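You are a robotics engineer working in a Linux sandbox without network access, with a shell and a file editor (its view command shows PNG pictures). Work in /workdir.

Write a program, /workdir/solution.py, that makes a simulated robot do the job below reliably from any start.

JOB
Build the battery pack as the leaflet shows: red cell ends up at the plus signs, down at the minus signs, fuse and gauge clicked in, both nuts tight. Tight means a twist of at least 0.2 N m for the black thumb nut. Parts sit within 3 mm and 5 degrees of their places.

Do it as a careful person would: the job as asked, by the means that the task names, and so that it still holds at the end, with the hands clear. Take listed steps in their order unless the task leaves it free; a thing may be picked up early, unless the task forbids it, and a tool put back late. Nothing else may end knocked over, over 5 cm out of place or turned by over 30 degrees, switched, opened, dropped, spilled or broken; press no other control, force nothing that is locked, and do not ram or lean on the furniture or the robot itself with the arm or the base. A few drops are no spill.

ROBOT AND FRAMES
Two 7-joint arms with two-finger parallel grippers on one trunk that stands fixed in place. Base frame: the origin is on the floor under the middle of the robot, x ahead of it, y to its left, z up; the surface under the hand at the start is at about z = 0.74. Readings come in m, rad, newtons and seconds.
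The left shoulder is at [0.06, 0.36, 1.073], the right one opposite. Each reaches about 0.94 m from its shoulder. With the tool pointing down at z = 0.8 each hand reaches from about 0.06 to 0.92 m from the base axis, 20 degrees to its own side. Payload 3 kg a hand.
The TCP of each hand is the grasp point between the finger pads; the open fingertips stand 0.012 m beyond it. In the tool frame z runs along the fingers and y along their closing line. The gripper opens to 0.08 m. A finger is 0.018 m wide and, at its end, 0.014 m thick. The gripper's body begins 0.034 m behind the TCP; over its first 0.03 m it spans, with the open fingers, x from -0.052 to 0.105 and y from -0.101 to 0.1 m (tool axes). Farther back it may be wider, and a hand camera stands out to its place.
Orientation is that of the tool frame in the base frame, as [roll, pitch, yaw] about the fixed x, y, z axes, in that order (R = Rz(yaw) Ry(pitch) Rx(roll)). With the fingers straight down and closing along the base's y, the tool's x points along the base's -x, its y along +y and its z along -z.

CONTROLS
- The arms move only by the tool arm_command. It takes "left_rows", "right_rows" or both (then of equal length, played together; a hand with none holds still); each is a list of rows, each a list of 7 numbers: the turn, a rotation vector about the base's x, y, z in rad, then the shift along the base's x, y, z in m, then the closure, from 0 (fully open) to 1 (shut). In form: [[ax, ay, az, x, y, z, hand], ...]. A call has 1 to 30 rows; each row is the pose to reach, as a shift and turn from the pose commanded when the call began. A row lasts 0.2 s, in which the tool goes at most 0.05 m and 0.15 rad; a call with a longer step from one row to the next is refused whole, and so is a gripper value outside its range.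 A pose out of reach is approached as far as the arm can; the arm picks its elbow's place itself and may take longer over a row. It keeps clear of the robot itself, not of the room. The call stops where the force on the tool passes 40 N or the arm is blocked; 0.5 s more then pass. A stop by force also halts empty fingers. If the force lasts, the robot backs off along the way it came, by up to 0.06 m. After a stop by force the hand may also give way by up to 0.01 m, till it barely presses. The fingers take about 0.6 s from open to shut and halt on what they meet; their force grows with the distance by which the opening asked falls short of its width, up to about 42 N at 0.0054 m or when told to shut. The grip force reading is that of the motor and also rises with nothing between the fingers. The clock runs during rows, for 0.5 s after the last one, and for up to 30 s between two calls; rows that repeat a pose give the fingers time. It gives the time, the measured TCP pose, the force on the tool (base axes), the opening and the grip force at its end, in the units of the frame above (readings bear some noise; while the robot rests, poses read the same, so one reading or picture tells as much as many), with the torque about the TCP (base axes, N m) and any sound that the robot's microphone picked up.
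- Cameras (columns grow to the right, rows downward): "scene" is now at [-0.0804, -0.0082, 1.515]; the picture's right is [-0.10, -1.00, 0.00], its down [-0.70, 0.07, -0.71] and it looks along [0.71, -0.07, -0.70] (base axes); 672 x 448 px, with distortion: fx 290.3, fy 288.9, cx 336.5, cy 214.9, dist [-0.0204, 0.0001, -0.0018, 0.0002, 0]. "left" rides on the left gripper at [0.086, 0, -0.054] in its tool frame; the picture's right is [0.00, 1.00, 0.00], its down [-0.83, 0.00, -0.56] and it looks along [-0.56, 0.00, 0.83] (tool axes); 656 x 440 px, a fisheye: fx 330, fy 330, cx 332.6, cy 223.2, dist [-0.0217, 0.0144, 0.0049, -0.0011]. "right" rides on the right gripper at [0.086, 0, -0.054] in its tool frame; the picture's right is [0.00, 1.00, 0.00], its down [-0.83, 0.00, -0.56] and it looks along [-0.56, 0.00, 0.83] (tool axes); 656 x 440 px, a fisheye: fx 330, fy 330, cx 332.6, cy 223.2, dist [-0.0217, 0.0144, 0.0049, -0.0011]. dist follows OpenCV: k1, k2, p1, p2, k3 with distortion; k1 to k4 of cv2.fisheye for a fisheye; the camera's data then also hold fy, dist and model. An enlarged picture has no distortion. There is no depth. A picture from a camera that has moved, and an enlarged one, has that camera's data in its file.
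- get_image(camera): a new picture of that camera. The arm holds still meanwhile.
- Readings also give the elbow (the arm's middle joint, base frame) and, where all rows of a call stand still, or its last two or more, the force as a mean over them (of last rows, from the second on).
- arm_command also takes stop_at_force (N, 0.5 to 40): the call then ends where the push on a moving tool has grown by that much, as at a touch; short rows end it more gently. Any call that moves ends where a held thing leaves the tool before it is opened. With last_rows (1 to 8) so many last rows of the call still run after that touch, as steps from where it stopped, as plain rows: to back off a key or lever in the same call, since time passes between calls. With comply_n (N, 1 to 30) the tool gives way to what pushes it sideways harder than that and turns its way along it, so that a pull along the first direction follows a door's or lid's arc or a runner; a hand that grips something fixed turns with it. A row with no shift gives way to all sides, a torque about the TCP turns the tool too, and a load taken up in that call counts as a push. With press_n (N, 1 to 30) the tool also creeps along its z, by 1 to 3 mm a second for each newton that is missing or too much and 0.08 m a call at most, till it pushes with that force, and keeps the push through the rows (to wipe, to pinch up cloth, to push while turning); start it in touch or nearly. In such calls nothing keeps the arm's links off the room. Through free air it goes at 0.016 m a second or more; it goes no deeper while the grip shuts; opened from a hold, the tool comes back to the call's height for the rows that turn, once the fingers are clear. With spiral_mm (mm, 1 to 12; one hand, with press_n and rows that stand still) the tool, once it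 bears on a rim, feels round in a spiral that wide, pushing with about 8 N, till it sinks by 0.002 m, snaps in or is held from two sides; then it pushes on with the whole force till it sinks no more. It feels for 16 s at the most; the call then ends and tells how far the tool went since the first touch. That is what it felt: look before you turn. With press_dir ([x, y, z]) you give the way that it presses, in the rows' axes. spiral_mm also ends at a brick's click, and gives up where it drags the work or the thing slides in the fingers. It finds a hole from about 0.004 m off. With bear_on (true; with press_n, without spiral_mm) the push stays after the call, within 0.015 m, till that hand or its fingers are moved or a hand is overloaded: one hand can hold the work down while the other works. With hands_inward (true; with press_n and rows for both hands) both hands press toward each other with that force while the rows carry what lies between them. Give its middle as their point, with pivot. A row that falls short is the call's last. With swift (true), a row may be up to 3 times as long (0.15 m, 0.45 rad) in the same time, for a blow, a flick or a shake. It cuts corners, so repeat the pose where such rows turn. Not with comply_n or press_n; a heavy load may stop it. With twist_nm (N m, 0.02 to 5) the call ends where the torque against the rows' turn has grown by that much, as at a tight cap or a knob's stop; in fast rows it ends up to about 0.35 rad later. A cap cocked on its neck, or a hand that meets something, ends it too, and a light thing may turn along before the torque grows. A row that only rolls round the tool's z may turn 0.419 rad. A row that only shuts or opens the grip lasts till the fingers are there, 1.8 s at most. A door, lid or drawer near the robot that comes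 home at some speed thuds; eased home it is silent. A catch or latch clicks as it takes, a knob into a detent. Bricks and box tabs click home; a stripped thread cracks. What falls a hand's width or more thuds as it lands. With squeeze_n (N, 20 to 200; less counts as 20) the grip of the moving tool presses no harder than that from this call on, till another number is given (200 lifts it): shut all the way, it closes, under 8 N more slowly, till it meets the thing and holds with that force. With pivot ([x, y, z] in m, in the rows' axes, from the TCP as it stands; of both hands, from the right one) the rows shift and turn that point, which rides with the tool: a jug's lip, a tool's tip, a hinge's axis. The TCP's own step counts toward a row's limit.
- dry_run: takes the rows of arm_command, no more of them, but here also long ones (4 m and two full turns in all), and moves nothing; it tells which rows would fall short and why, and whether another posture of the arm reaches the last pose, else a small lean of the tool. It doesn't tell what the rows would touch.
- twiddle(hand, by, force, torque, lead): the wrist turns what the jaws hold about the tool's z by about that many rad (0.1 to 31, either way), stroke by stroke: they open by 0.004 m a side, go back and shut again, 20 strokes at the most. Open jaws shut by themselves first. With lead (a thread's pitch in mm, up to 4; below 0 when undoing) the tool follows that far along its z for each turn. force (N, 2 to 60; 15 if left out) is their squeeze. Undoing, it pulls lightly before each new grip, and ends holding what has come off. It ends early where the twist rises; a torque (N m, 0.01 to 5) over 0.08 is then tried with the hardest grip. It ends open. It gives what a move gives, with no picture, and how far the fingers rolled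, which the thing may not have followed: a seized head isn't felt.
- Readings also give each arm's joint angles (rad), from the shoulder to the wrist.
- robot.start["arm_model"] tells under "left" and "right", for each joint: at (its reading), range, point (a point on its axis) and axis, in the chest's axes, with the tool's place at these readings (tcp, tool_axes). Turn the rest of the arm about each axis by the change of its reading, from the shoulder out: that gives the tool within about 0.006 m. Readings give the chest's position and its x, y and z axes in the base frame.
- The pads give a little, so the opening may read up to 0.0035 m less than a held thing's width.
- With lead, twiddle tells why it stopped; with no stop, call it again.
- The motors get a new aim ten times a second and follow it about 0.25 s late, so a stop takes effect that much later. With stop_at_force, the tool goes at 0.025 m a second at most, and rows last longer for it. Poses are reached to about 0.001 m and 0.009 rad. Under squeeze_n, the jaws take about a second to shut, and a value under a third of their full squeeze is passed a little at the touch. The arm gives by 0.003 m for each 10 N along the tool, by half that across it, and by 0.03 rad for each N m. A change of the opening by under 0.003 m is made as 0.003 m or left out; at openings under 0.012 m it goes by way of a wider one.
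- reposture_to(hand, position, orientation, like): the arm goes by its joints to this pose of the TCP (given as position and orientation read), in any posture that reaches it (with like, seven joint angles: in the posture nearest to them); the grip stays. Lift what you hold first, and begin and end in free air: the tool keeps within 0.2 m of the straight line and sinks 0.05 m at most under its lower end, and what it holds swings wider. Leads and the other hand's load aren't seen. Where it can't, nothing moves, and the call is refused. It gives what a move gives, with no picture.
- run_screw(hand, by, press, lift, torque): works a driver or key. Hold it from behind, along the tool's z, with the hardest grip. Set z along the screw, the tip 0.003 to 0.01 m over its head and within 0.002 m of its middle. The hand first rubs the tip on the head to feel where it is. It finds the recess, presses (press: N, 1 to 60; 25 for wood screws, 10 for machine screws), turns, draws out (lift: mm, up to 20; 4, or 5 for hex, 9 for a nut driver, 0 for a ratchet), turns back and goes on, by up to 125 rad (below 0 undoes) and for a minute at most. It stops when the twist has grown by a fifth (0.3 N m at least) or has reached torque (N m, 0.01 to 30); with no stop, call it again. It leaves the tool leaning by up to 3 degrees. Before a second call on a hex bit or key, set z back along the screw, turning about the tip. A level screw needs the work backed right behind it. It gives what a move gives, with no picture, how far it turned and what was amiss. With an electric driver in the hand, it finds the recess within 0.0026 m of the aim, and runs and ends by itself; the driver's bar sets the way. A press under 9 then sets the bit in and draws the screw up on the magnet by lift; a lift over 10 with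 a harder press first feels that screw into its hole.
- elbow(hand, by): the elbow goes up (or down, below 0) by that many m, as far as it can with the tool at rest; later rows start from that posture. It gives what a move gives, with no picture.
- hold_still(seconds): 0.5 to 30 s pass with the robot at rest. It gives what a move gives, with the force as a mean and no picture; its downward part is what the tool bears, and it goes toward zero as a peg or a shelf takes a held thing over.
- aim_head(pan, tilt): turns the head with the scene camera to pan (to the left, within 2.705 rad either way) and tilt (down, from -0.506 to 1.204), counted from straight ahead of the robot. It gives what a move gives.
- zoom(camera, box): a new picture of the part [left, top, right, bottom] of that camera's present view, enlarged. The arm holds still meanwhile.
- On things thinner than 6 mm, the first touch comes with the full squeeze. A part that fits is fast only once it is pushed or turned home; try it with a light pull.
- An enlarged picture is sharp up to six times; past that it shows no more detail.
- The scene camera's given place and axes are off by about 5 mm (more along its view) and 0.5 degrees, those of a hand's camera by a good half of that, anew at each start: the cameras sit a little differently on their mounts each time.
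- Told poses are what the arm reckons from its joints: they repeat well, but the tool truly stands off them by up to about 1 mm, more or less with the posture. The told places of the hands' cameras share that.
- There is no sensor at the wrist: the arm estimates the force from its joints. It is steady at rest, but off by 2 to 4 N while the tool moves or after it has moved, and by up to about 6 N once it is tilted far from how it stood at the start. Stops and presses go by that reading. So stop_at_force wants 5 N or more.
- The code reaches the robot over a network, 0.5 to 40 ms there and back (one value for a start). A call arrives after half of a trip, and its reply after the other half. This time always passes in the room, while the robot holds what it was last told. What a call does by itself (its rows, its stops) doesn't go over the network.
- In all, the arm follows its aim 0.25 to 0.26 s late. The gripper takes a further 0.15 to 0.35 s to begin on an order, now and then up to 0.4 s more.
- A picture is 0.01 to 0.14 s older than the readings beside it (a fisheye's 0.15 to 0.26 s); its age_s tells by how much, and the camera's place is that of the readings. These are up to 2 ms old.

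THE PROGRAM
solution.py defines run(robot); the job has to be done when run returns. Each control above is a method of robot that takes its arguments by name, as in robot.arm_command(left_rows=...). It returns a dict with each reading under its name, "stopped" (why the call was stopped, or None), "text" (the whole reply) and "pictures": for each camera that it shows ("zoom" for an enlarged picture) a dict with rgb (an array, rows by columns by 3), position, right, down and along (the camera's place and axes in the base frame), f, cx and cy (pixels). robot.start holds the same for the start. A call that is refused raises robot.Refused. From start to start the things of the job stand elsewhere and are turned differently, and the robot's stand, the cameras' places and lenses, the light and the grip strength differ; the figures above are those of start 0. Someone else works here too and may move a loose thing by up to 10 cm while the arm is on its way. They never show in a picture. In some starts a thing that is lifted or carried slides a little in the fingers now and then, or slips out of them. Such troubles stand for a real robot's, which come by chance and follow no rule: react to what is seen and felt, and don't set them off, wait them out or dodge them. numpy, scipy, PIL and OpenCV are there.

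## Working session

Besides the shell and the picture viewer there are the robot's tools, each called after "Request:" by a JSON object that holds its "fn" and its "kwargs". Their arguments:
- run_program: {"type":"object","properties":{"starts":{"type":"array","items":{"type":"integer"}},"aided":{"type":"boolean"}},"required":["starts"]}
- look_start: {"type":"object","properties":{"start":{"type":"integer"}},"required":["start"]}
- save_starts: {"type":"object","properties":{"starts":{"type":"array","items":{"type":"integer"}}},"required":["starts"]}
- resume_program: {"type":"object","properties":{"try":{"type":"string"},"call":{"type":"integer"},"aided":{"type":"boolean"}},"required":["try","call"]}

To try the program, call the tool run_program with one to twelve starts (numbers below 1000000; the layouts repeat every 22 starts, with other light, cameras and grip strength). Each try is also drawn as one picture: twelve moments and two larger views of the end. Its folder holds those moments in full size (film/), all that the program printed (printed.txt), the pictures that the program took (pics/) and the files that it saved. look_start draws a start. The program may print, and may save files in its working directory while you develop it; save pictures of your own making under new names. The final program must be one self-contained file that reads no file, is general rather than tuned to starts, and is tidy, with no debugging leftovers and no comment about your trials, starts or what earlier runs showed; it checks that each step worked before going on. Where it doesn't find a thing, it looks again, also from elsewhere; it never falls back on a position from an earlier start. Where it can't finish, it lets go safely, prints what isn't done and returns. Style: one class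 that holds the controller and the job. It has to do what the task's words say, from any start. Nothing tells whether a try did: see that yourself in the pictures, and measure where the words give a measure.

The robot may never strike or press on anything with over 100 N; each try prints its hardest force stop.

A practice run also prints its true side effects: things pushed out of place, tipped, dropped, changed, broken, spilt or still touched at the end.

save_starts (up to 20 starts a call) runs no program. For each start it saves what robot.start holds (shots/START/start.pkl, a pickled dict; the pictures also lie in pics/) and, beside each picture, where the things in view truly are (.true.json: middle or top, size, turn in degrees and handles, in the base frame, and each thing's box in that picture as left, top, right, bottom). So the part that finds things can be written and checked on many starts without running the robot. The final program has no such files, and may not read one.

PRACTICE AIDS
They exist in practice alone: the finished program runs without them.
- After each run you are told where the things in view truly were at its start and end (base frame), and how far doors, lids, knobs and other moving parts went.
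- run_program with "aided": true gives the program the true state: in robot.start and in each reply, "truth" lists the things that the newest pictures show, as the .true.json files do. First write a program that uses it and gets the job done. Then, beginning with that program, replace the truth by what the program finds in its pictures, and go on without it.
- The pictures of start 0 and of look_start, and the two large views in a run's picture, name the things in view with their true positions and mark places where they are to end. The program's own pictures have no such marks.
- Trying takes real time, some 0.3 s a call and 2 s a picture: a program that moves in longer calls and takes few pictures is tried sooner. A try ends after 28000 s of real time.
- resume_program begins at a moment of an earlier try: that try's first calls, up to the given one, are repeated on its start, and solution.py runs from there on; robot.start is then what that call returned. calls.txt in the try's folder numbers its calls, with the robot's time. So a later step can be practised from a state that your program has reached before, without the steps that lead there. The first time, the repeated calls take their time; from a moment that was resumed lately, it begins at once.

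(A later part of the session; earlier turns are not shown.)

```bash
cd /workdir; cat src/i_job.py; sed -n 110,185p src/c_robot.py
```

```text
    # ------------------------------------------------------------ the job

    def steps(self, base):
        """The leaflet's steps as (name, kind, seats), for a holder that stands at base."""
        bases = dict.fromkeys(SEATS, base) | dict(holder=self.holder)
        return [(name, kind, [bases[kind] @ pose(np.append(at, SEATS[kind]) * MM) @ stand for at in places])
                for name, kind, places, stand in STEPS]

    def loose(self, kind, seat):
        """The parts that are yet to be fitted; of the cells, those that stand the wrong way up come last."""
        parts = [part for part in self.parts if part["kind"] == kind and not part["built"]]
        return [part for part in parts if kind != "cell" or part["place"][2, 2] * seat[2, 2] > -0.5] or parts

    def vacant(self, kind, seats):
        """The seats in which no part has been built in."""
        return [seat for seat in seats if not any(
            part["built"] and part["kind"] == kind and np.linalg.norm(part["place"][:2, 3] - seat[:2, 3]) < 0.008
            for part in self.parts)]

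    def goals(self, kind, seats):
        """The places over these seats at which a part may be let go, with their costs."""
        lifts = np.array(self.kinds[kind].get("lifts", [0])) * MM
        return (np.array([shifted(seat, lift * Z) for seat in seats for lift in lifts]),
                np.tile(lifts - lifts[0], len(seats)) / 0.01)

    def next_hop(self, kind, seats):
        """The best hop that brings a loose part of this kind nearer to one of the seats, or clears its way."""
        parts = self.loose(kind, seats[0])
        parts = [part for part in parts if part["place"][2, 3] > self.holder[2, 3] + 0.037
                 and np.linalg.norm((part["place"] - seats[0])[:2, 3]) < 0.1] or parts
        for planner in (lambda part: self.plan(part, *self.goals(kind, seats)),
                        lambda part: self.askew(kind, part["place"]) > 10 and self.turn_over(part),
                        self.unblock, self.turn_over, self.tow):
            hops = list(filter(None, map(planner, parts)))
            if hops:
                return min(hops, key=lambda hop: hop["cost"])
        return None

    def move_aside(self, part, aside=lambda places: np.ones(len(places), bool)):
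        """The best hop of a part to a free place, among those that aside allows."""
        seats = [seat for _, kind, seats in self.steps(self.holder) if kind == part["kind"] for seat in seats]
        return self.plan(part, *self.goals(part["kind"], seats), aside)

    def access(self, part, without=(), extra=()):
        """The least cost of taking a part in any way, with the hand and the tool's pose for that."""
        facts, relief = self.kinds[part["kind"]], self.relief([part, *without], extra)
        ways = [facts[name] for name in ("grips", "rough") if name in facts]
        if self.askew(part["kind"], part["place"]) > 10:
            ways.append(self.grabs(part))
        options = [(cost.min(), hand, tools.reshape(-1, 4, 4)[cost.argmin()]) for grips in ways
                   for hand, cost, tools in zip(self.SIDES, *self.taking(part, grips, relief))]
        return min(options, key=lambda option: option[0])

    def unblock(self, part):
        """A hop that takes a neighbour out of the way of the hand that is to take this part; None if none does."""
        empty = sum(other["built"] for other in self.parts) == 1
        others = [other for other in self.parts
                  if other is not part and (not other["built"] or empty and other["kind"] == "holder")]
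        others.sort(key=lambda other: np.linalg.norm((other["place"] - part["place"])[:2, 3]))
        enough = min(self.access(part)[0] - 1, 100)
        for group in [[other] for other in others[:4]] + [others[:count] for count in (2, 3, 4, 6, None)]:
            cost, hand, tool = self.access(part, group)
            fingers = cKDTree(carry(tool, np.vstack([self.finger_points(0.04), self.palm_skin])))
            wrist = cKDTree(self.posture(hand, tool[None])[0][0])

            def room(other, places):
                points = carry(places, self.kinds[other["kind"]]["skin"])
                return np.minimum(fingers.query(points)[0], wrist.query(points)[0] - BALL - 0.01).min(-1)

            blocking = [other for other in group if cost < enough and room(other, other["place"]) < 0.02]
            for least, other in product((0.035, 0.02), blocking):
                hop = self.move_aside(other, lambda places: room(other, places) > least)
                if hop:
                    return hop
        return None

    def make_room(self):
        """Moves the parts that the growing pack would put out of reach, while the holder can still give way."""
        kinds, pack = [], []
        for _, kind, seats in self.steps(self.holder):
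            for _ in range(6):
                gone = [part for part in self.parts if part["kind"] in kinds]
                shut_in = [part for part in self.loose(kind, seats[0]) if kind not in ("holder", "cell")
                           and self.access(part, gone, pack)[0] > min(self.access(part)[0] + HOP, 100)]
                hop = shut_in and (self.move_aside(shut_in[0]) or self.unblock(shut_in[0]))
                if not hop:
                    break
                self.perform(hop)
            kinds.append(kind)
            pack += [(self.models[kind], seat) for seat in seats]

    def deliver(self, hop):
        """Brings the held part to the hop's place, by the means that suit it."""
        hand, place, kind, holder = hop["hand"], hop["place"], hop["part"]["kind"], self.the("holder")
        if hop["purpose"] == "stage":
            self.set_down(hand, place, hop["rough"])
        elif kind == "holder":
            if self.set_down(hand, place, False) > 0.5 * MM:
                self.let_go(hand, hop["width"] + PLAY)
                self.rub_in(hand, holder)
        elif hop["purpose"] == "nest" and kind == "fuse":
            stand = dict(kind="stand", place=self.spot(*FUSE_STAND))
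            self.plug(hand, stand, inverse(stand["place"]) @ place)
        elif hop["purpose"] == "nest":
            self.put(hand, place, min(self.scenery, key=lambda item: np.linalg.norm((item[1] - place)[:2, 3])))
        elif kind == "nut":
            self.screw_on(hand, place, hop["width"] + PLAY)
        elif kind in SOCKETS:
            self.plug(hand, self.the("board"), inverse(holder["place"] @ pose(SEATS["board"] * MM * Z)) @ place)
        elif kind == "link":
            self.put(hand, place, (self.models["frame"], holder["place"] @ pose(SEATS["frame"] * MM * Z)))
        else:
            self.put(hand, place, self.item(holder))

    def resting(self, hop, seats):
        """Where a part should come to rest when it is let go at the end of a hop."""
        kind, place = hop["part"]["kind"], hop["place"]
        if hop["purpose"] == "goal":
            seat = min(seats, key=lambda seat: np.linalg.norm((seat - place)[:2, 3]))
            return pose(seat[:3, 3], place[:3, :3])
        return self.spot(*FUSE_STAND) if hop["purpose"] == "nest" and kind == "fuse" else place

    def locate(self, part, place, views):
        """Fits a part that has just been let go near this place; returns where it is and how well that matches."""
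        kind, loosely = part["kind"], len(views) > 1
        spread = (2, 2, 3 if loosely else 0.4, 2 + 3 * loosely, 2 + 3 * loosely, 4)
        guesses = [place] + [part["place"]] * loosely
        if kind == "nut":
            guesses = [guess @ turned for guess in guesses for turned in spun([0, 10, 20])]
        others = self.around(place[:3, 3], part)
        return max((self.fit(self.models[kind], guess, views, others, spread, finest=0.6 if kind == "nut" else 0.3)
                    for guess in guesses), key=lambda finding: finding[1])

    def review(self, hop, seats, delivered):
        """Looks at how the part has come to lie; it counts as built only if it is seen in its seat."""
        part, kind = hop["part"], hop["part"]["kind"]
        near = np.linalg.norm((part["place"] - hop["place"])[:2, 3]) < 0.01
        arrived = delivered or near and kind not in FASTENERS
        place = self.resting(hop, seats) if arrived else part["place"]
        middle, radius = self.middle(kind, place), self.kinds[kind]["radius"] + 0.012
        found, match = self.locate(part, place, [self.snap(hop["hand"], middle, radius)])
        aloft = not arrived and self.gap(self.relief([part])[5], place, self.kinds[kind]["skin"]) > 0.02
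        if not aloft and (match < 0.45 or not self.sits(kind, found, place)):
            views = [self.look(middle, radius, 0.2, (0.45, side, -1)) for side in (0.55, -0.55)]
            found, match = self.locate(part, place, list(filter(None, views))) if any(views) else (found, match)
        if match < 0.4 or aloft:
            self.forget(part)
        else:
            part["built"] = arrived and hop["purpose"] == "goal" and self.sits(kind, found, place)
            part["place"] = found if arrived and hop["purpose"] == "goal" else self.settled(kind, found)

    def sits(self, kind, place, seat):
        """Whether a part at this place is well within the bounds of its seat."""
        moved, turned = self.apart(kind, place, seat)
        return moved < 2.5 * MM and turned < 0.7 if kind == "holder" else moved < 4 * MM and turned < 5

    def perform(self, hop, seats=()):
        """Carries out a hop. After a mishap the part is set down, or looked for, and left for a new try."""
        hand, taken, delivered = hop["hand"], False, False
        try:
            if hop["purpose"] == "drag":
                return self.drag(hop)
            taken = self.take(hop)
            if taken:
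                hop["part"]["built"] = False
                self.deliver(hop)
                self.let_go(hand, hop["width"] + PLAY)
                delivered = True
        except RuntimeError as mishap:
            print(mishap)
            hop["part"]["failed"].append(hop["take"])
            if self.held[hand]:
                self.hold_on(hand)
        if taken:
            self.retire(self.OTHER[hand])
            self.rise(hand, 0.045)
            self.review(hop, seats, delivered)

    def hold_on(self, hand):
        """Empties a hand after a mishap: what it still holds is set down on the mat."""
        try:
            self.play(hand, [self.aim[hand]] * 4)
            if self.opening(hand) > 2 * MM:
                self.park(hand)
        except RuntimeError:
            self.play(hand, [self.aim[hand]] * 4)
            if self.opening(hand) > 2 * MM:
                raise
        self.let_go(hand, self.opening(hand) + 0.03 * bool(self.held[hand]))

    def carry_out(self, step):
        """Fills the seats of one of the leaflet's steps."""
        (name, kind, seats), doubted = self.steps(self.the("holder")["place"])[step], False
        for _ in range(12 + 4 * len(seats)):
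            for part in self.loose(kind, seats[0]):
                part["built"] = kind not in FASTENERS and any(
                    self.sits(kind, part["place"], seat) for seat in self.vacant(kind, seats))
            if not self.vacant(kind, seats):
                return
            hop = self.next_hop(kind, self.vacant(kind, seats))
            if hop:
                self.perform(hop, seats)
            elif doubted:
                raise RuntimeError(f"there is no way to fit the {name}")
            else:
                doubted = True
                for part in self.loose(kind, seats[0]):
                    self.forget(part)
                self.seek(self.holder[:3, 3])
        if self.vacant(kind, seats):
            raise RuntimeError(f"too many tries at the {name}")

    def build(self):
        """Does the whole job, and tells what is left undone if it can't."""
        step = 0
        try:
            self.survey()
            self.make_room()
            for step in range(len(STEPS)):
                self.carry_out(step)
            print("The pack is built.")
        except Exception as trouble:
            print(f"Stopped: {trouble}. Not done: {', '.join(name for name, *_ in STEPS[step:])}.")
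        for hand in self.SIDES:
            try:
                if self.held[hand]:
                    self.hold_on(hand)
                self.retire(hand)
            except (RuntimeError, self.robot.Refused) as trouble:
                print(f"The {hand} hand could not be cleared: {trouble}.")
        self.aim[hand] = self.aim[hand] @ pose(share * miss[:3, 3], turn(share * turn_of(miss)))

    def straight(self, start, goal, step=0.04):
        """The poses of a straight move."""
        shift, angle = goal[:3, 3] - start[:3, 3], turn_of(goal[:3, :3] @ start[:3, :3].T)
        count = int(max(np.linalg.norm(shift) / step, np.linalg.norm(angle) / 0.135)) + 1
        shares = np.arange(1, count + 1)[:, None] / count
        return list(pose(start[:3, 3] + shares * shift, turn(shares * angle) @ start[:3, :3]))

    def glide(self, hand, goal, step=0.04, rest=0, **options):
        """Moves a tool straight to a pose, and rests there for so many rows."""
        return self.play(hand, self.straight(self.aim[hand], goal, step) + [goal] * rest, **options)

    def set_jaws(self, hand, opening):
        self.closure[hand] = float(np.clip(1 - opening / 0.08, 0, 1))
        self.play(hand, [self.aim[hand]])

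    @staticmethod
    def told_pose(picture):
        """The camera's pose as a picture tells it."""
        left, _, right = np.linalg.svd(np.array([picture["right"], picture["down"], picture["along"]]).T)
        return pose(picture["position"], left @ right)

    def eye(self, hand, tools):
        """The camera's true pose at each of these tool poses."""
        return tools @ self.mount[hand] @ self.skew[hand]

    def snap(self, hand, point, radius):
        """An undistorted picture of what lies within radius of point."""
        lens, local = self.lens[hand], carry(inverse(self.eye(hand, self.tool(hand))), point)
        size = np.array(lens["rgb"].shape[1::-1], float)
        centre = [lens["cx"], lens["cy"]] + lens["f"] * unit(local[:2]) * np.arccos(unit(local)[2])
        half = np.clip(lens["f"] * np.arctan(radius / np.linalg.norm(local)), 45, size[1] / 2 - 1)
        centre = np.clip(centre, half, size - half)
        picture = self.call("zoom", camera=hand, box=[*map(float, centre - half), *map(float, centre + half)])
        return self.view_of(hand, picture["pictures"]["zoom"])

    def view_of(self, hand, picture):
        """A picture with its camera's true pose, and the parts of the hand that screen things in it."""
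        told, tool = shifted(self.told_pose(picture), self.offset[hand]), self.tool(hand)
        fingers = [(self.finger, tool @ side @ pose(Y * self.opening(hand) / 2)) for side in spun([0, 180])]
        return dict(hand=hand, told=told, pose=told @ self.skew[hand], tool=tool, f=picture["f"],
                    centre=np.array([picture["cx"], picture["cy"]]), screens=fingers + [(self.palm, tool)],
                    log=np.log(picture["rgb"].astype(np.float32) + 12))

    # ------------------------------------------------------------ reach and clearance

    def posture(self, hand, tools):
        """The arm at each of these tool poses with its elbow up: the places of the balls that stand for its wrist,
        how far it is from full stretch, and the wrist's bend (a sine), roll and twist (in degrees)."""
        along = tools[:, :3, 2]
        flange = tools[:, :3, 3] - 0.207 * along - self.shoulder(hand)
        offset = 0 * along
        for _ in range(4):
            wrist = flange - 0.088 * offset
            span, outward = np.linalg.norm(wrist, axis=1), unit(wrist * [1, 1, 0])
            pitch = (np.arccos(np.clip((span ** 2 + 0.0476) / (0.7856 * span), -1, 1))
                     - np.arcsin(wrist[:, 2] / span) + 0.2116)
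            forearm = outward * np.cos(pitch)[:, None] - np.outer(np.sin(pitch), Z)
            normal, hinge = np.cross(Z, outward), np.cross(forearm, along)
            bend = (hinge * normal).sum(1)
            hinge = unit(hinge * np.sign(bend)[:, None] + 0.15 * normal)
            offset = unit(np.cross(along, hinge))
        wrist = flange - 0.088 * offset
        inward = self.SIDES[hand] * np.cross(along, offset)
        balls = (self.shoulder(hand) + wrist)[:, None] + BALLS @ np.stack([inward, forearm], 1)
        roll = np.arccos(np.clip((hinge * normal).sum(1), -1, 1))
        twist = np.arctan2(-(offset * tools[:, :3, 1]).sum(1), -(offset * tools[:, :3, 0]).sum(1))
        twist = abs(wrapped(twist + self.SIDES[hand] * 45 * DEG))
        return balls, REACH - np.linalg.norm(wrist, axis=1), bend, roll / DEG, twist / DEG

    def headroom(self, relief, balls):
        """How high the wrist stands over the things below it."""
        return (balls[..., 2] - self.height(relief["ball"], balls)).min(-1)

    def strain(self, hand, tools, relief, margin=6 * MM):
```

```bash
cd /workdir; cat g14.py; python g14.py | tail -60; sed -n 1,60p src/b_shapes.py
```

```text
import glob,re,numpy as np
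vec=lambda s:np.array(re.search(r'\[([^\]]*)\] tilt',s).group(1).split(),float)
for r in sorted(glob.glob('runs/0[4-6]*_start*')):
    try: L=open(r+'/log.txt').read().split('\n')
    except: continue
    for i,l in enumerate(L):
        if 'the cell slipped' in l:
            hop=[x for x in L[:i] if ' HOP ' in x]
            if not hop: continue
            hop=hop[-1]; st=[x for x in L[max(0,i-4):i] if 'stoptext' in x and 'row' in x]
            f=[x for x in L[i:i+60] if 'FORGET cell' in x and 'PRINT' not in x]; n=[x for x in L[i:i+400] if '  now ' in x and 'PRINT' not in x]
            if not f or not n: print(r[5:],'?',hop[:120]); continue
            a,b,c=vec(hop[hop.index('from'):]),vec(f[0]),vec(n[0])
            print(r[5:].replace('_start',':'),*hop.split('HOP cell ')[1].split()[:2],'lean',*hop.split('lean ')[1].split()[:2],'from',a.round(),'at',(b-[0,0,45]).round(),'->',c.round(),'d',(c-b)[:2].round(),n[0].split('tilt')[1].strip()[:44], st[-1].split('row')[1][:3] if st else '')
040:24 left goal lean 0 0 from [-282. -126.   32.] at [-268. -120.   61.] -> [-290.  -87.    9.] d [-21.  33.] 90.0 yaw 50.3 missing [] 
040:31 left goal lean 0 0 from [-227. -125.   32.] at [-216. -119.   62.] -> [-236.  -88.    9.] d [-20.  31.] 90.0 yaw -83.9 missing [] 
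040:31 left goal lean 0 0 from [-335.  -63.   32.] at [-312.  -59.   67.] -> [-334.  -97.    9.] d [-23. -38.] 90.0 yaw -83.9 missing [] 
040:31 left goal lean 0 0 from [-281. -125.   32.] at [-276. -123.   62.] -> [-281. -125.   32.] d [-4. -2.] 0.1 yaw 90.0 missing [] 
040:31 right stage lean 30 0 from [-236.  -88.    9.] at [-227.  -94.   40.] -> [-240.  -90.    9.] d [-13.   3.] 90.0 yaw -83.9 missing [] 
046:68 right goal lean 0 0 from [-160. -179.   32.] at [-160. -179.   62.] -> [-159. -174.   32.] d [0. 5.] 0.0 yaw 90.0 missing [] 
046:72 right goal lean 0 0 from [-173.  -63.   32.] at [-148.  -53.   75.] -> [-176.  -94.   31.] d [-28. -42.] 90.0 yaw 88.7 missing [] 
046:76 left goal lean 0 0 from [-281. -126.   32.] at [-246. -112.   63.] -> [-316.  -95.   31.] d [-70.  18.] 90.0 yaw -41.2 missing [] 
052:11 left goal lean 7 7 from [-227.  -63.   32.] at [-192.  -53.   74.] -> [-215.  -27.   19.] d [-22.  26.] 89.6 yaw 5.7 missing [] 
052:15 left goal lean 7 7 from [-213.  -28.   32.] at [-76. -16. 114.] -> [-114.    6.    9.] d [-38.  23.] 90.0 yaw -177.1 missing [] 
052:15 left goal lean 0 0 from [-227. -125.   32.] at [-152.  -93.   64.] -> [-186.  -80.   31.] d [-34.  13.] 68.2 yaw -90.5 missing [] 
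052:19 right goal lean 22 22 from [-280. -124.   32.] at [-137.  -75.   66.] -> [-122. -114.    9.] d [ 15. -40.] 90.0 yaw 106.4 missing [] 
052:21 left goal lean 0 0 from [-164. -160.   32.] at [-165. -160.   62.] -> [-164. -158.   32.] d [1. 2.] 0.1 yaw 90.0 missing [] 
054:37 left goal lean 7 7 from [-213.  -28.   32.] at [-82. -15. 114.] -> [-106.  -18.   32.] d [-24.  -2.] 0.0 yaw 90.0 missing [] 
054:37 left goal lean 14 14 from [-106.  -18.   32.] at [-105.  -17.   66.] -> [-147.  -31.    9.] d [-42. -14.] 90.0 yaw -163.4 missing [] 
055:90 left goal lean 0 0 from [-281. -126.   32.] at [-258. -117.   62.] -> [-299. -100.    9.] d [-41.  17.] 90.0 yaw -3.6 missing []  4 
055:92 right goal lean 22 22 from [-281. -127.   32.] at [-264. -119.   62.] -> [-310. -128.    9.] d [-46.  -9.] 90.0 yaw -85.4 missing [] 
055:92 right goal lean 0 0 from [-173. -125.   32.] at [-171. -124.   61.] -> [-173. -126.   32.] d [-2. -1.] 0.0 yaw 90.0 missing [] 
055:94 right goal lean 22 22 from [-362. -134.   32.] at [-340. -143.   64.] -> [-359. -131.   32.] d [-18.  12.] 0.0 yaw 90.0 missing []  4 
056:58 left goal lean 7 7 from [-227.  -64.   32.] at [-227.  -63.   62.] -> [-227.  -63.   32.] d [0. 0.] 0.1 yaw 90.0 missing []  3 
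056:61 left goal lean 7 7 from [-280.  -63.   32.] at [-279.  -63.   63.] -> [-281.  -63.   32.] d [-2.  0.] 0.0 yaw 90.0 missing []  4 
056:62 left goal lean 22 22 from [-334.  -62.   32.] at [-322.  -59.   64.] -> [450.  -7.  -1.] d [772.  52.] 90.0 yaw -123.3 missing ['cell']  4 
058:57 right goal lean 0 0 from [-227. -125.   32.] at [-27. -20.  69.] -> [-87. -49.  32.] d [-59. -29.] 0.0 yaw 90.0 missing []  9 
058:78 left goal lean 0 0 from [-227. -124.   32.] at [-80. -48.  69.] -> [-127.  -36.    9.] d [-47.  12.] 90.0 yaw -103.6 missing []  8 
058:85 right goal lean 7 7 from [-227. -125.   32.] at [-223. -122.   62.] -> [-226. -125.   32.] d [-3. -3.] 0.0 yaw 0.0 missing []  4 
061:102 left goal lean 7 7 from [-372. -179.   32.] at [-350. -169.   65.] -> [-367. -180.   32.] d [-16. -11.] 0.1 yaw 90.0 missing []  5 
061:104 left goal lean 7 7 from [-216.  -87.   32.] at [-36.  12.  64.] -> [  1. 111.   9.] d [38. 98.] 90.0 yaw -96.8 missing []  12
061:108 left goal lean 7 7 from [-286.  -37.   32.] at [-281.  -37.   64.] -> [-280.  -38.   32.] d [ 1. -1.] 0.0 yaw 90.0 missing []  4 
065:116 right goal lean 22 22 from [-223.  -23.   32.] at [-209.  -21.   67.] -> [-225.  -42.   27.] d [-15. -21.] 47.0 yaw 89.4 missing []  4 
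065:116 right goal lean 7 7 from [-281. -126.   32.] at [-278. -122.   63.] -> [-281. -125.   32.] d [-3. -3.] 0.0 yaw 90.0 missing [] 
# The kit, in mm. In each part's own frame x points right and y back as the leaflet shows it, z up.
POSTS = [(-62, 0), (62, 0)]
PEGS = [(-24, 0), (24, 0)]
PLUS_SLOTS = [(x, y) for x in (-36, 12) for y in (12, -12)]
MINUS_SLOTS = [(x, y) for x in (-12, 36) for y in (12, -12)]
FOAMS = [(x, y) for x in (-173, -227, -281, -335) for y in (-125, -63)]
FOAM_TOP = 22
FUSE_STAND, GAUGE_STAND = (165, -36.3, 9.4), (232, -36.6, 9.2)
FUSE_SOCKET, GAUGE_SOCKET, SOCKET_TOP = (-34, -10), (34, -11), 10.6
SOCKETS = dict(fuse=FUSE_SOCKET, gauge=GAUGE_SOCKET)
PINS = [(2.54 * k, 3) for k in range(-3, 4)] + [(-7.62, -3), (-5.08, -3)]
BLADES = [(-4.6, 0), (4.6, 0)]
MAT_TOP = 0.748
WALL = 0.65      # the hands stay within so many m to the right of the holder, as the table ends at a wall
FLIPPED, ON_BACK, ON_FRONT = (pose(axes=turn(X * angle * DEG)) for angle in (180, -90, 90))
FACES = np.array([pose(), FLIPPED, ON_BACK, ON_FRONT, ON_BACK @ spun(90), ON_BACK @ spun(-90)])
SEATS = dict(holder=0, cell=38.4, frame=59.5, link=71, board=80.6, fuse=91.2, gauge=91.2, hood=78.5, nut=110.5)
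STEPS = [("holder", "holder", [(0, 0)], pose()),
         ("cells with the red end up", "cell", PLUS_SLOTS, pose()),
         ("cells with the red end down", "cell", MINUS_SLOTS, FLIPPED),
         ("frame", "frame", [(0, 0)], pose()), ("link plates", "link", PEGS, pose()),
         ("board", "board", [(0, 0)], pose()), ("fuse", "fuse", [FUSE_SOCKET], pose()),
         ("gauge", "gauge", [GAUGE_SOCKET], pose()), ("hood", "hood", [(0, 0)], pose()),
         ("thumb nuts", "nut", POSTS, pose())]
LOPSIDED = ("holder", "board", "hood")   # these look much the same, but are not, when turned end for end
FASTENERS = ("fuse", "gauge", "nut")     # these are home only once they have clicked or are tight
THREAD = 6.2     # how far a nut runs down its post, at 1 mm a turn

STROKE = 90      # by how many degrees a nut is turned with one grip
ARC = np.linspace(0, STROKE, 13)
PLAY = 8 * MM    # by how much the jaws open wider than what they take
HOP = 3.0        # the cost of setting a part down on the way, against those of grips and postures
ROUGH = 2.5      # the cost of a grip in which the part may turn

# The hand, in mm in the tool's frame; a finger as it stands when shut.
CAMERA_AXES = np.array([[0, 1, 0], [-0.83, 0, -0.56], [-0.56, 0, 0.83]])
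FINGER = [np.vstack([oblong(13, 14, 12, (0, 7)), block(18, 14, -6, 9.5, (0, 7))]),
          np.vstack([oblong(18, 6, -6, (0, 11)), block(21, 15.5, -37, -27, (0, 18.75))])]
PALM = [np.vstack([oblong(34, 180, -35), oblong(42, 204, -46), oblong(64, 204, -103)]),
        block(20, 30, -78, -44, (-42, 0)), block(24, 22, -21, 1) @ CAMERA_AXES + [86, 0, -54],
        np.vstack([oblong(9, 10, -61, (85, 0)), oblong(9, 10, -84, (28, 0))]),
        rod(100, -160, -103, sides=12), rod(150, -260, -170, sides=12)]
REACH = 0.7194   # from the shoulder to the wrist at full stretch
# The wrist and the forearm as balls of this radius, at so many m along the wrist's hinge and along the forearm.
BALL, BALLS = 0.05, np.array([(0, 0), (0.04, 0), (0.08, 0), (0.08, -0.06), (0.08, -0.12), (0, -0.12)])


def make_models():
    """The shapes of the kit's parts and of the things that stand round them."""
    holder = shape(
        [(block(150, 64, 0, 6, radius=4), None, None), (block(104, 56, 6, 38, radius=5), DARK, ANY),
         (block(16, 15.6, 6, 15.5, (66, -20), bevel=1), YELLOW, None)]
        + [(rod(10.9, 6, 59, at, 24), DARK, ANY) for at in POSTS]
        + [(np.vstack([rod(5.8, 59, 115, at, 24), circle(3, 117, at, 24)]), ANY, None) for at in POSTS],
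        [(circle(19, 38, at), DARK) for at in PLUS_SLOTS + MINUS_SLOTS]
        + [(upright(oblong(17.2, 17.3, 0, (x, 23.8), 2), -28), mix)
           for slots, mix in ((PLUS_SLOTS, RED), (MINUS_SLOTS, LIGHT)) for x, _ in slots[::2]])
    mat = shape([(block(768, 329, -8, 0, (0, -25), 8), None, None)],
                [(oblong(762.7, 323.4, 0, (0, -25), 6), YELLOW), (oblong(757.8, 317.8, 0, (0, -25), 4), BLUE)],
                spacing=10)
```

```bash
cd /workdir; sed -n 60,201p src/b_shapes.py; cat dev_tail.py; cat q3.py
```

```text
                spacing=10)
    stand = shape([(block(27, 14, -9, 0, radius=0.8), WARM, None)], [(oblong(6.1, 1.7, 0, at), DARK) for at in BLADES],
                  spacing=1)
    rails = shape([(block(30, 16, 0, GAUGE_STAND[2], GAUGE_STAND[:2]), WARM, None)]
                  + [(block(6.3, 40, 0, 8, (x, -120)), WARM, None) for x in (191, 281)])
    foam = shape([(block(27.8, 27.8, 0, FOAM_TOP, radius=3), WARM, LIGHT)], [(circle(19.5, FOAM_TOP), DARK)],
                 spacing=1.5)
    cell = shape([(np.vstack([rod(18.4, -31.8, 31.3), rod(17, -32.5, 32)]), TEAL, None)],
                 [(circle(15.2, 32), RED), (circle(7.4, 32.05, sides=16), BLUE), (circle(14, -32.5)[::-1], RED)],
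                 [(circle(18.41, 26), Z, RED), (circle(18.41, 21), -Z, RED)])
    frame = shape(
        [(block(144, 54, 0, 10, radius=4.7), ANY, LIGHT)] + [(rod(14, 10, 21, at, 24), ANY, None) for at in POSTS]
        + [(np.vstack([block(7, 7, 10, 17.5, at), oblong(4, 4, 20.2, at)]), ANY, None) for at in PEGS],
        [(circle(19.6, 10, at), ANY) for at in PLUS_SLOTS + MINUS_SLOTS]
        + [(circle(7, 21, at, 16), DARK) for at in POSTS])
    link = shape([(block(43, 43, 0, 1.5, radius=6), WARM, None), (block(18, 18, 1.5, 9.5, radius=2), ANY, ANY)],
                 [(oblong(7.7, 7.7, 9.5), DARK)], spacing=1.5)
    board = shape(
        [(block(140, 50, 0, 1.6, radius=3), GREEN, None), (block(22, 30, 1.6, 14.6), ANY, None),
         (block(24, 11.1, 1.6, SOCKET_TOP, FUSE_SOCKET, 1), DARK, ANY),
         (block(28, 13, 1.6, SOCKET_TOP, GAUGE_SOCKET, 1), DARK, ANY)],
        [(circle(14.1, 1.6, at), WARM) for at in POSTS] + [(circle(6.9, 1.6, at, 16), BLUE) for at in POSTS]
        + [(oblong(5.9, 1.4, SOCKET_TOP, np.add(FUSE_SOCKET, at)), DARK) for at in BLADES]
        + [(oblong(1.4, 1.4, SOCKET_TOP, np.add(GAUGE_SOCKET, at)), DARK) for at in PINS])
    fuse = shape([(block(18.3, 4.5, 0, 10.2, bevel=0.3), BLUE, None),
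                  (block(19.3, 5.3, 9.6, 12.4, bevel=0.5), BLUE, None)]
                 + [(block(5.25, 0.7, -7, 0.3, at), ANY, None) for at in BLADES],
                 [(oblong(1.5, 1.6, 12.45, (x, 0)), WARM) for x in (7.2, -7.2)], spacing=0.8)
    case = np.vstack([oblong(28 - 2 * inset, 12.9 - 2 * inset, z, radius=0.3 if inset else 0.9)
                      for inset, z in ((1.2, 0), (0, 1.2), (0, 11.7), (1.2, 12.9))])
    gauge = shape([(case, DARK, None)] + [(block(0.8, 0.8, -6.9, 0.3, at), ANY, None) for at in PINS],
                  [(oblong(3.9, 8.2, 13.1, (5 * k - 10, 0)), mix)
                   for k, mix in enumerate((RED, WARM, GREEN, GREEN, GREEN))], spacing=1.2)
    hood = shape([(block(148, 58, 0, 32, radius=4), YELLOW, ANY)],
                 [(circle(6.8, 32, at, 16), DARK) for at in POSTS]
                 + [(oblong(55.8, 29.8, 32, (-16, 0)), DARK), (oblong(29.6, 13.7, 32, (34, -11), 1.5), DARK)])
    lobes = circle(1, 0, sides=72) * np.resize(23.45 - 1.15 * np.cos(np.arange(6) * np.pi / 3), (72, 1)) + 17.1 * Z
    knob = carry(spun(15), np.vstack([rod(26.25, 6.5, 16.1, sides=12), circle(24.6, 17.1, sides=12)]))
    nut = fluted(shape([(knob, DARK, None), (rod(15, 0, 6.5), WARM, None)], [(lobes, ANY)], spacing=1.1), 12, 0.7)
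    lean = turn(X * 62 * DEG).T
    leaflet = shape([(np.vstack([oblong(420, 297, 0, (0, 148.5)) @ lean, oblong(420, 170, -2, (0, 86))]), LIGHT, None)],
                    [(oblong(133, 52.5, 0.1, (127.5, 45.8), 3) @ lean, YELLOW),
                     (oblong(50, 26.5, 0.1, (113, 44.8)) @ lean, DARK)], spacing=6)
    socket = shape([(block(26, 12, -9, 0), DARK, ANY)], spacing=1.5)
    return dict(leaflet=leaflet, holder=holder, mat=mat, stand=stand, rails=rails, foam=foam, socket=socket, cell=cell,
                frame=frame, link=link, board=board, fuse=fuse, gauge=gauge, hood=hood, nut=nut)


def pinches(point, closing, width, leans, cost=0.0, up=Z, lifts=(0,), rolls=(0,), sides=(1, -1)):
    """Ways to hold a part, as (tool frame in the part's frame, width, cost).

    The pads close along closing, centred over point, their lowest corners level with it or lifts higher."""
    result = []
    for lift, lean, roll, side in product(lifts, leans, rolls, sides):
        along = turn(side * closing * lean * DEG) @ -up
        axes = np.stack([np.cross(side * closing, along), side * closing, along], 1) @ turn(X * roll * DEG)
        pad = np.vstack([oblong(size, width + 4, z - 3) for size, z in ((13, 12), (18, 9.5))]) @ axes.T
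        centre = point + up * (lift - (pad @ up).min()) - 3 * axes[:, 2]
        result.append((pose(centre * MM, axes), width * MM,
                       cost + 0.3 * lift + 0.4 * (lean / 30) ** 2 + (roll / 8) ** 2))
    return result


def snatches(corners, up, low, leans, rolls=(0,), angles=range(0, 180, 15)):
    """Rough ways to hold these corners from any side, good enough to move a part to a better place."""
    result = []
    for angle in angles:
        closing = turn(up * angle * DEG) @ X
        across = np.cross(up, closing)
        reach = corners @ closing
        ends = [(corners[abs(reach - end) < 1.5] @ across).mean() for end in (reach.min(), reach.max())]
        point = closing * (reach.min() + reach.max()) / 2 + across * np.mean(ends) + up * low
        skew = min(abs(ends[0] - ends[1]) / np.ptp(reach), 1)
        result += pinches(point, closing, np.ptp(reach), leans, 3 * skew, up, rolls=rolls)
    return result


def make_kinds(models):
    """For each kind of part: how many there are, its symmetry, the ways it rests, its homes on the mat,
    its colours, the things that are of a like colour, and its grips."""
    leans = (0, 7, -7, 14, -14, 22, -22, 30, -30, 38, -38, 46, -46)
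    steep = (0, 15, -15, 30, -30, 40, -40, 45, -45, 50, -50)
    level, dark = [pose()], (0, -0.5, -0.5)
    darks = ("holder", "board", "hood", "nut", "gauge", "leaflet")
    warms = ("link", "hood", "foam", "stand", "rails", "leaflet")
    return dict(
        holder=dict(
            count=1, turns=1, rests=level, colours=[(dark, 0.45, 0.3)], like=darks,
            firm=[grip for at in POSTS for grip in pinches((*at, 92), X, 5.8, leans[:7])],
            touch=[grip for closing in spun(np.arange(-40, 41, 10))[:, :3, 1]
                   for grip in pinches((0, 0, 42), closing, 0, leans[:7])]),
        hood=dict(
            count=1, turns=1, rests=level, colours=[((0.5, 0.5, -1), 0.8, 0.4)], like=("link", "leaflet"),
            firm=[grip for x in (0, 20, -20, 38, -38, 55, -55)
                  for grip in pinches((x, 0, 18), Y, 58, leans, abs(x) / 50)],
            rough=[grip for roll in (6, 12, 17)
                   for grip in pinches((0, 0, 3 + roll / 4), Y, 58 + roll / 3, steep[:5], rolls=(roll, -roll))]),
        board=dict(
            count=1, turns=1, rests=level, colours=[((-0.6, 1, -0.4), 0.14, 0.25)], like=("cell",),
            firm=pinches((0, 0, 3.5), Y, 30, leans) + pinches((0, 6, 5), X, 22, leans, 2)
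            + [grip for x in (30, -30, 50, -50) for grip in pinches((x, 0, -3), Y, 50, leans, 2 + abs(x) / 50)]),
        frame=dict(
            count=1, turns=2, rests=level, colours=[((1, 0, 0), 0.3, 0.35)], like=warms,
            firm=[grip for x in (0, 20, 40) for grip in pinches((x, 0, 2.5), Y, 54, leans, x / 50)]
            + [grip for closing in (X, Y) for grip in pinches((24, 0, 11), closing, 7, leans, 3)],
            weak=pinches((58, 0, 2.5), Y, 54, leans, 1.2)),
        cell=dict(
            count=8, turns=24, rests=[pose(), FLIPPED], stands=level + list(spun(np.arange(0, 360, 45)) @ ON_BACK),
            nests=[(32.5, pose()), (32.5, FLIPPED)],
            homes=[((*at, 32.5), way) for at in FOAMS for way in (pose(), FLIPPED)],
            lifts=(22, 25, 29), colours=[((-1, 1, 0), 0.12, 0.1)], like=("cell", "board"),
            firm=[grip for up in (Z, -Z) for lean in leans
                  for grip in pinches(up * (12.5 - abs(lean) / 12), Y, 18.4, [lean], up=up, sides=[1])],
            weak=[grip for z in (15, -15) for grip in pinches((-7, 0, z), Y, 18.4, (38, -38, 45, -45), up=X)],
            rough=[grip for z, skew in product(range(-28, 29, 2), range(-16, 17, 4))
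                   for grip in pinches((-6, 0, z), turn(X * skew * DEG) @ Y, 18.4 + abs(skew) / 4,
                                       (0,) if skew else (0, 20, -20), (z / 22) ** 2 + abs(skew) / 8, X)]),
        link=dict(
            count=2, turns=4, rests=level, colours=[((1, 0, -1), 0.6, 0.35)], like=warms,
            firm=pinches((0, 0, 2.7), Y, 18, leans, lifts=(0, 2), sides=[1]),
            rough=snatches(models["link"]["corners"][1] / MM, Z, 2.5, range(-48, 49, 6), (0, 8, -8),
                           range(0, 90, 15))),
        fuse=dict(
            count=1, turns=2, rests=[ON_FRONT, ON_BACK], homes=[(FUSE_STAND, pose())],
            colours=[((-1, 0, 1), 0.25, 0.25)], like=("cell",),
            firm=pinches((0, 0, 2.5), Y, 5, leans[:9], sides=[1]),
            weak=pinches(9 * Z - 1.7 * Y, X, 18.6, np.outer((1, -1), (0, 15, 30, 34, 40, 46, 50, 53)).ravel(), up=Y),
            rough=snatches(np.vstack(models["fuse"]["corners"][:2]) / MM, Y, -1.7, leans[5:],
                           angles=range(-45, 46, 15))),
        nut=dict(
            count=2, turns=12, rests=level, colours=[(dark, 0.45, 0.5)], like=darks,
            firm=pinches((0, 0, 4), Y, 25.2, leans, sides=[1])),
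        gauge=dict(
            count=1, turns=1, rests=[ON_FRONT], stands=[ON_FRONT, ON_BACK], nests=[(FOAM_TOP, pose())],
            homes=[(GAUGE_STAND, way) for way in spun([0, 180])],
            colours=[(dark, 0.45, 0.45), ((0.7, 0.3, -1), 0.75, 0.03)], like=darks,
            firm=pinches((0, 0, 3), Y, 13, leans[:9]),
            weak=[grip for up in (Y, -Y) for grip in pinches(13 * Z - 5 * up, X, 28, steep, up=up, lifts=(0, 2, 4))],
            rough=[grip for up in (Y, -Y) for low in (-5, -1)
                   for grip in snatches(models["gauge"]["extent"] / MM, up, low, steep[:7])]))




import pickle, os, time, sys, traceback
np.set_printoptions(precision=1, suppress=True, linewidth=170)
def lean_of(t): return int(round(np.linalg.norm(swing_and_yaw(t)[0]) / DEG))
class Dev(PackBuilder):
    count = 0; stops = set()
    KEEP = ('arm_model', 'holder', 'offset', 'skew', 'mount', 'parts', 'held', 'aim', 'closure', 'arrivals', 'leaflet', 'mat_colour', 'count', 'lens')
    def __init__(self, robot, state=None):
        global print
        print = lambda *a, p=print: (self.out.write('PRINT ' + ' '.join(map(str, a)) + '\n'), p(f'[{self.count}]', *a))
        self.out = open('log.txt', 'w'); self.fits = []; self.views = []; self.t0 = time.time(); self.quiet = 0
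        self.arm_model = robot.start.get('arm_model')
        if state:
            S = pickle.load(open(state, 'rb')); start = robot.start
            robot.start = dict(start, pictures=S['lens'], arm_model=S['arm_model']); robot.start.setdefault('chest position', [0.0003, 0.0001, 1.0728])
        super().__init__(robot)
        if state:
            self.__dict__.update(S); self.lay_out()
            if 'holder' in self.missing(): self.parts.insert(0, dict(kind='holder', place=self.holder, built=True, failed=[]))
    def save(self, why=''):
        pickle.dump({k: getattr(self, k) for k in self.KEEP}, open(f'state{self.count}.pkl', 'wb')); self.say('STATE', self.count, why)
    def say(self, *a, loud=False):
        t = ' '.join(f'{x:.2f}' if isinstance(x, (float, np.floating)) else str(x) for x in a)
        self.out.write(f"[{self.count} {self.now['time']:.0f}s] {t}\n"); self.out.flush()
        if loud: print(t)
    def loc(self, p):
        q = inverse(self.holder) @ p
        return f"{q[:3, 3] * 1e3} tilt {np.degrees(np.arccos(min(1, abs(q[2, 2])))):.1f} yaw {np.degrees(np.arctan2(*q[1::-1, 0 if abs(q[2, 0]) < .8 else 2])):.1f}"
    def call(self, control, **arguments):
        reply = super().call(control, **arguments)
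        self.count += 1
        extra = {k: v for k, v in reply.items() if k not in ('text', 'pictures', 'truth', 'time', 'stopped') and not k.startswith(('left', 'right', 'chest', 'head')) and v}
        extra.pop('stop', 0); extra = {k: v for k, v in extra.items() if not k.startswith(('stop', 'the left tool', 'the right tool'))}
        if reply.get('stopped') and ('stop_at_force' not in arguments or '40' in reply['stopped']) or extra: self.say('  reply:', str(reply.get('stopped')).split('): ')[-1].split(';')[0][:120], str(extra)[:300])
        self.last = reply
        if reply.get('stopped') and reply['stopped'][:60] not in self.stops: self.stops.add(reply['stopped'][:60]); self.say('  stoptext', reply['stopped'][:300])
        for h in self.SIDES:
            if h + '_rows' in arguments and self.arm_model and self.last_relief and self.holder is not None: self.wristlog(h)
        if control in ('elbow', 'reposture_to'): h = arguments['hand']; self.say('  ' + control, h, self.contortion(h, self.joints(h)), np.array(self.now[h + '_joint angles']), 'tool moved', np.linalg.norm((self.tool(h) - self.aim[h])[:3, 3]) * 1e3)
        return reply
    last_relief = None; least_room = (1, 0)
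    def relief(self, *a, **k):
        r = super().relief(*a, **k)
        if sys._getframe(1).f_code.co_name == 'surroundings': self.last_relief = r
        return r
    def rehearse(self, *a):
        r = super().rehearse(*a); self.ills.append(round(float(r), 1)); return r
    def route(self, hand, *a):
        self.ills = []; r = super().route(hand, *a)
        if len(self.ills) != 1 or self.ills[0] > 1: self.say('  route', hand, r is not None, self.ills)
        return r
    def wristlog(self, h):
        M = self.arm_model[h]; T = np.eye(4); J = []
        for p, a, q0, q in zip(M['point'], M['axis'], M['at'], self.now[h + '_joint angles']):
            p, a = np.array(p), unit(np.array(a)); J.append((carry(T, p) + [0, 0, 1.0728], T[:3, :3] @ a)); R = turn(a * (q - q0)); T = T @ pose(p - R @ p, R)
        guess = self.posture(h, self.tool(h)[None])[0][0]; hinge = J[5][1] * np.sign(M['axis'][5][1]) * -self.SIDES[h]; fore = J[4][1] * np.sign(M['axis'][4][0])
        balls = J[4][0] + BALLS @ np.array([hinge, fore]); real, told = self.headroom(self.last_relief, balls), self.headroom(self.last_relief, guess)
        self.least_room = min(self.least_room, (round(float(real), 3), self.count))
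        if min(real, told) < 0.025: self.say('  wrist', h, 'room', real * 1e3, 'model', told * 1e3, 'lean', lean_of(self.tool(h)), 'ball off', (balls - guess)[2] * 1e3)
    def view_of(self, hand, picture):
        v = super().view_of(hand, picture); v['number'] = self.count + 0; v['age'] = picture.get('age_s', 0); v['width'] = self.opening(hand)
        self.views.append({k: x for k, x in v.items() if k not in ('log', 'screens')})
        return v
    def fit(self, model, place, views, others=(), *a, **k):
        r = super().fit(model, place, views, others, *a, **k)
        if not self.quiet:
            name = lambda m: next((n for n, x in self.models.items() if x is m), None)
            self.fits.append(dict(view=[v['number'] for v in views], kind=name(model), start=place, place=r[0], share=r[1], others=[(name(m), p) for m, p in others if name(m)]))
            d = r[0] @ inverse(place)
            if not self.mute: self.say('    fit', name(model), 'v', *[v['number'] for v in views], r[1], 'moved', (r[0][:3, 3] - place[:3, 3]) * 1e3, turn_of(d) / DEG)
        return r
    def hush(name):
        def f(self, *a, **k):
            self.quiet += 1
            try: return getattr(PackBuilder, name)(self, *a, **k)
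            finally: self.quiet -= 1
        return f
    scan, calibrate, find_leaflet, find_holder = map(hush, ('scan', 'calibrate', 'find_leaflet', 'find_holder'))
    def study(self, kind, place, *a):
        r = super().study(kind, place, *a); self.say('  study', kind, self.loc(r[0]), r[1]); return r
    def forget(self, part):
        self.say('FORGET', part['kind'], self.loc(part['place']), loud=True); super().forget(part)
        self.say('  now', self.parts[-1]['kind'], self.loc(self.parts[-1]['place']), 'missing', self.missing(), loud=True)
    def lower(self, hand, goal, *a, **k):
        r = super().lower(hand, goal, *a, **k)
        self.say('  lower', 'STOP' if self.last['stopped'] else '', 'short', r * 1e3, 'xy', (self.tool(hand) - goal)[:2, 3] * 1e3, 'F', np.array(self.now[hand + '_ft_force'])); return r
    def press(self, hand, force, *a, **k):
        t = self.tool(hand); r = super().press(hand, force, *a, **k)
        self.say('  press', force, k, 'moved', (self.tool(hand) - t)[:3, 3] * 1e3, 'F', np.array(self.now[hand + '_ft_force'])); return r
    def rub(self, hand, shifts):
        t = self.tool(hand); super().rub(hand, shifts)
        self.say('  rub', 'STOP' if self.last['stopped'] else '', 'asked', shifts[-1] * 1e3, 'moved', (self.tool(hand) - t)[:3, 3] * 1e3, 'F', np.array(self.now[hand + '_ft_force']), loud=True)
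    def set_jaws(self, hand, o):
        super().set_jaws(hand, o); self.screwing or self.say('  jaws', o * 1e3, '->', self.opening(hand) * 1e3)
    def perform(self, hop, *a):
        self.save()
        self.say('HOP', hop['part']['kind'], hop['hand'], hop['purpose'], 'rough' * int(hop.get('rough', 0)), 'cost', hop['cost'], 'lean', lean_of(hop['take']), lean_of(hop['place'] @ inverse(hop['part']['place']) @ hop['take']), 'from', self.loc(hop['part']['place']), 'real', int(time.time() - self.t0))
        r = super().perform(hop, *a)
        self.say('  ended', self.loc(hop['part']['place']), 'built' * bool(hop['part']['built'])); return r
    def adjust(self, scene, spread, *a, **k):
        r = super().adjust(scene, spread, *a, **k)
        if len(spread) == 18: self.lined = scene(r[0]), r[0], r[1]
        return r
    def line_up(self, hand, base, k, hands):
        r = super().line_up(hand, base, k, hands); sights, values, share = self.lined
        name = lambda m: next((n for n, x in self.models.items() if x is m), None)
        for m, p, v, o in sights:
            self.fits.append(dict(view=[v['number']], kind=name(m), start=p, place=p, share=share, others=[(name(m), p) for m, p in o if name(m)]))
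        q = inverse(base['place'] @ k) @ self.tool(hand) @ inverse(self.held[hand][1]) @ pose(-6.9 * MM * Z)
        self.say('  line_up', share, 'tip', q[:3, 3] * 1e3, turn_of(q) / DEG, 'values', values / spreads(np.ones(18))); return r
    feeding = film = None
    def feed(self, hand, home, *a):
        self.feeding = home; self.trace = []
        try: r = super().feed(hand, home, *a)
        finally: self.feeding = None; self.say('  fed', ' '.join(self.trace))
        self.say('  feed ->', r); return r
    def play(self, hand, poses, **k):
        r = super().play(hand, poses, **k)
        if self.screwing is not None and 'twist_nm' in k:
            f = self.force(hand); self.screwing.append(f"{self.now[hand + '_ft_torque'][2]:.2f}({np.hypot(*f[:2]):.0f},{f[2]:.0f})" + (f"!{np.linalg.norm(turn_of(inverse(poses[0]) @ self.tool(hand))) / DEG:.0f}" if r else ''))
        if self.feeding is not None:
            H = self.holder[:3, :3].T; o = H @ (self.tool(hand) - self.feeding)[:3, 3] * 1e3; f = H @ self.force(hand)
            self.trace.append(f'{o[2]:.1f}:{f[2]:.0f}({o[0]:.1f},{o[1]:.1f}|{f[0]:.0f},{f[1]:.0f})')
            if self.film and f[2] > self.film:
                keep = self.now; self.film = f[2] + 4; [self.snap(h, self.feeding[:3, 3] - 0.012 * Z, 0.028) for h in self.SIDES]; self.now = keep; self.trace.append(f'<{self.count}>')
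        return r
    def check_grip(self, hand, *a):
        g = self.held[hand][1]; n = len(self.fits); self.mute = 1
        try: super().check_grip(hand, *a)
        finally:
            self.mute = 0; d = inverse(self.held[hand][1]) @ inverse(inverse(g))
            self.say('  grip', self.held[hand][0]['kind'], 'v', a[0]['number'], 'best', max(f['share'] for f in self.fits[n:]), 'n', len(self.fits) - n, 'moved', (inverse(self.held[hand][1]) - inverse(g))[:3, 3] * 1e3, turn_of(d) / DEG)
    mute = 0
    def locate(self, part, place, views):
        self.mute = 1; r = super().locate(part, place, views); self.mute = 0
        self.say('  locate v', *[v['number'] for v in views], r[1], self.loc(r[0]), 'off', self.apart(part['kind'], r[0], place)[0] * 1e3); return r
    def screw_on(self, *a):
        self.screwing = []
        try: super().screw_on(*a)
        finally: self.say('  strokes', ' '.join(self.screwing)); self.screwing = None
    screwing = None
    def park(self, hand):
        self.say('PARK', loud=True); super().park(hand)
    def dump(self):
        keep = {k: v for k, v in self.__dict__.items() if k in ('holder', 'offset', 'skew', 'mount', 'parts', 'views', 'fits', 'held')}
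        pickle.dump(keep, open('dump.pkl', 'wb'))
__name__='x';exec(open('x3.py').read())
def pos(h,T):
    _,s,be,r,t=b.posture(h,T[None]);return f"[b{be[0]:.2f} r{r[0]:.0f} t{t[0]:.0f}]" if be[0]<.0 or r[0]>55 or t[0]+.5*r[0]>160 else ''
worst=[0]
def route(h,g,*a):
    ills.clear();r=rt(h,g,*a);worst[0]=max(worst[0],min(ills or [9]));return r
b.route=route
def perform(h,seats=()):
    h['put']=h['place']@inverse(h['part']['place'])@h['take'];kind=h['part']['kind'];a,z=pos(h['hand'],h['take']),pos(h['hand'],h['put']);w=[];rel=b.relief([h['part']]);b.surroundings=lambda h:rel
    for T,up in ((h['take'],.035),(h['put'],.02)):
        worst[0]=0
        try: b.travel(h['hand'],shifted(T,up*Z));b.play(h['hand'],[T]);worst[0]=max(worst[0],np.linalg.norm((b.chain(h['hand'],Q[h['hand']])[0]-T)[:3,3])*1e3);b.play(h['hand'],[shifted(T,.045*Z)])
        except RuntimeError as e: pass
        w.append(round(worst[0],1))
    if a or z or max(w)>1.3 or (kind=='fuse' and h['purpose']=='nest') or ALL and(kind!='cell' or h['cost']>2): out.append(f"{kind[:3]}{h['hand'][0].upper()}{lean(h['take'])}{a}/{lean(h['put'])}{z}{'~'*int(h['rough'])}{'' if h['purpose']=='goal' else '>'+h['purpose'][0]}({h['cost']:.1f})"+(f"!{w[0]},{w[1]}" if max(w)>1.3 else ''))
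    h['part'].update(place=b.resting(h,seats),built=h['purpose']=='goal');n[0]+=1
b.perform=perform;ALL=sys.argv[1]=='a'
for s in map(int,sys.argv[1+ALL:]):
    load(f'052_start{s}' if s>10 else f'046_start{s+66}',0);reset();b.held=dict.fromkeys(b.SIDES);t=time.time();out=[];n=[0];b.make_room()
    for step in range(len(STEPS)):
        try: b.carry_out(step)
        except RuntimeError as e:
            out.append(f'FAIL {e}');_,kind,seats=b.steps(b.holder)[step]
            for p,q in zip(b.loose(kind,seats[0]),b.vacant(kind,seats)): p.update(place=q,built=True)
    print(s,b.holder[:2,3].round(2),n[0],'hops',' '.join(out),flush=True)
```

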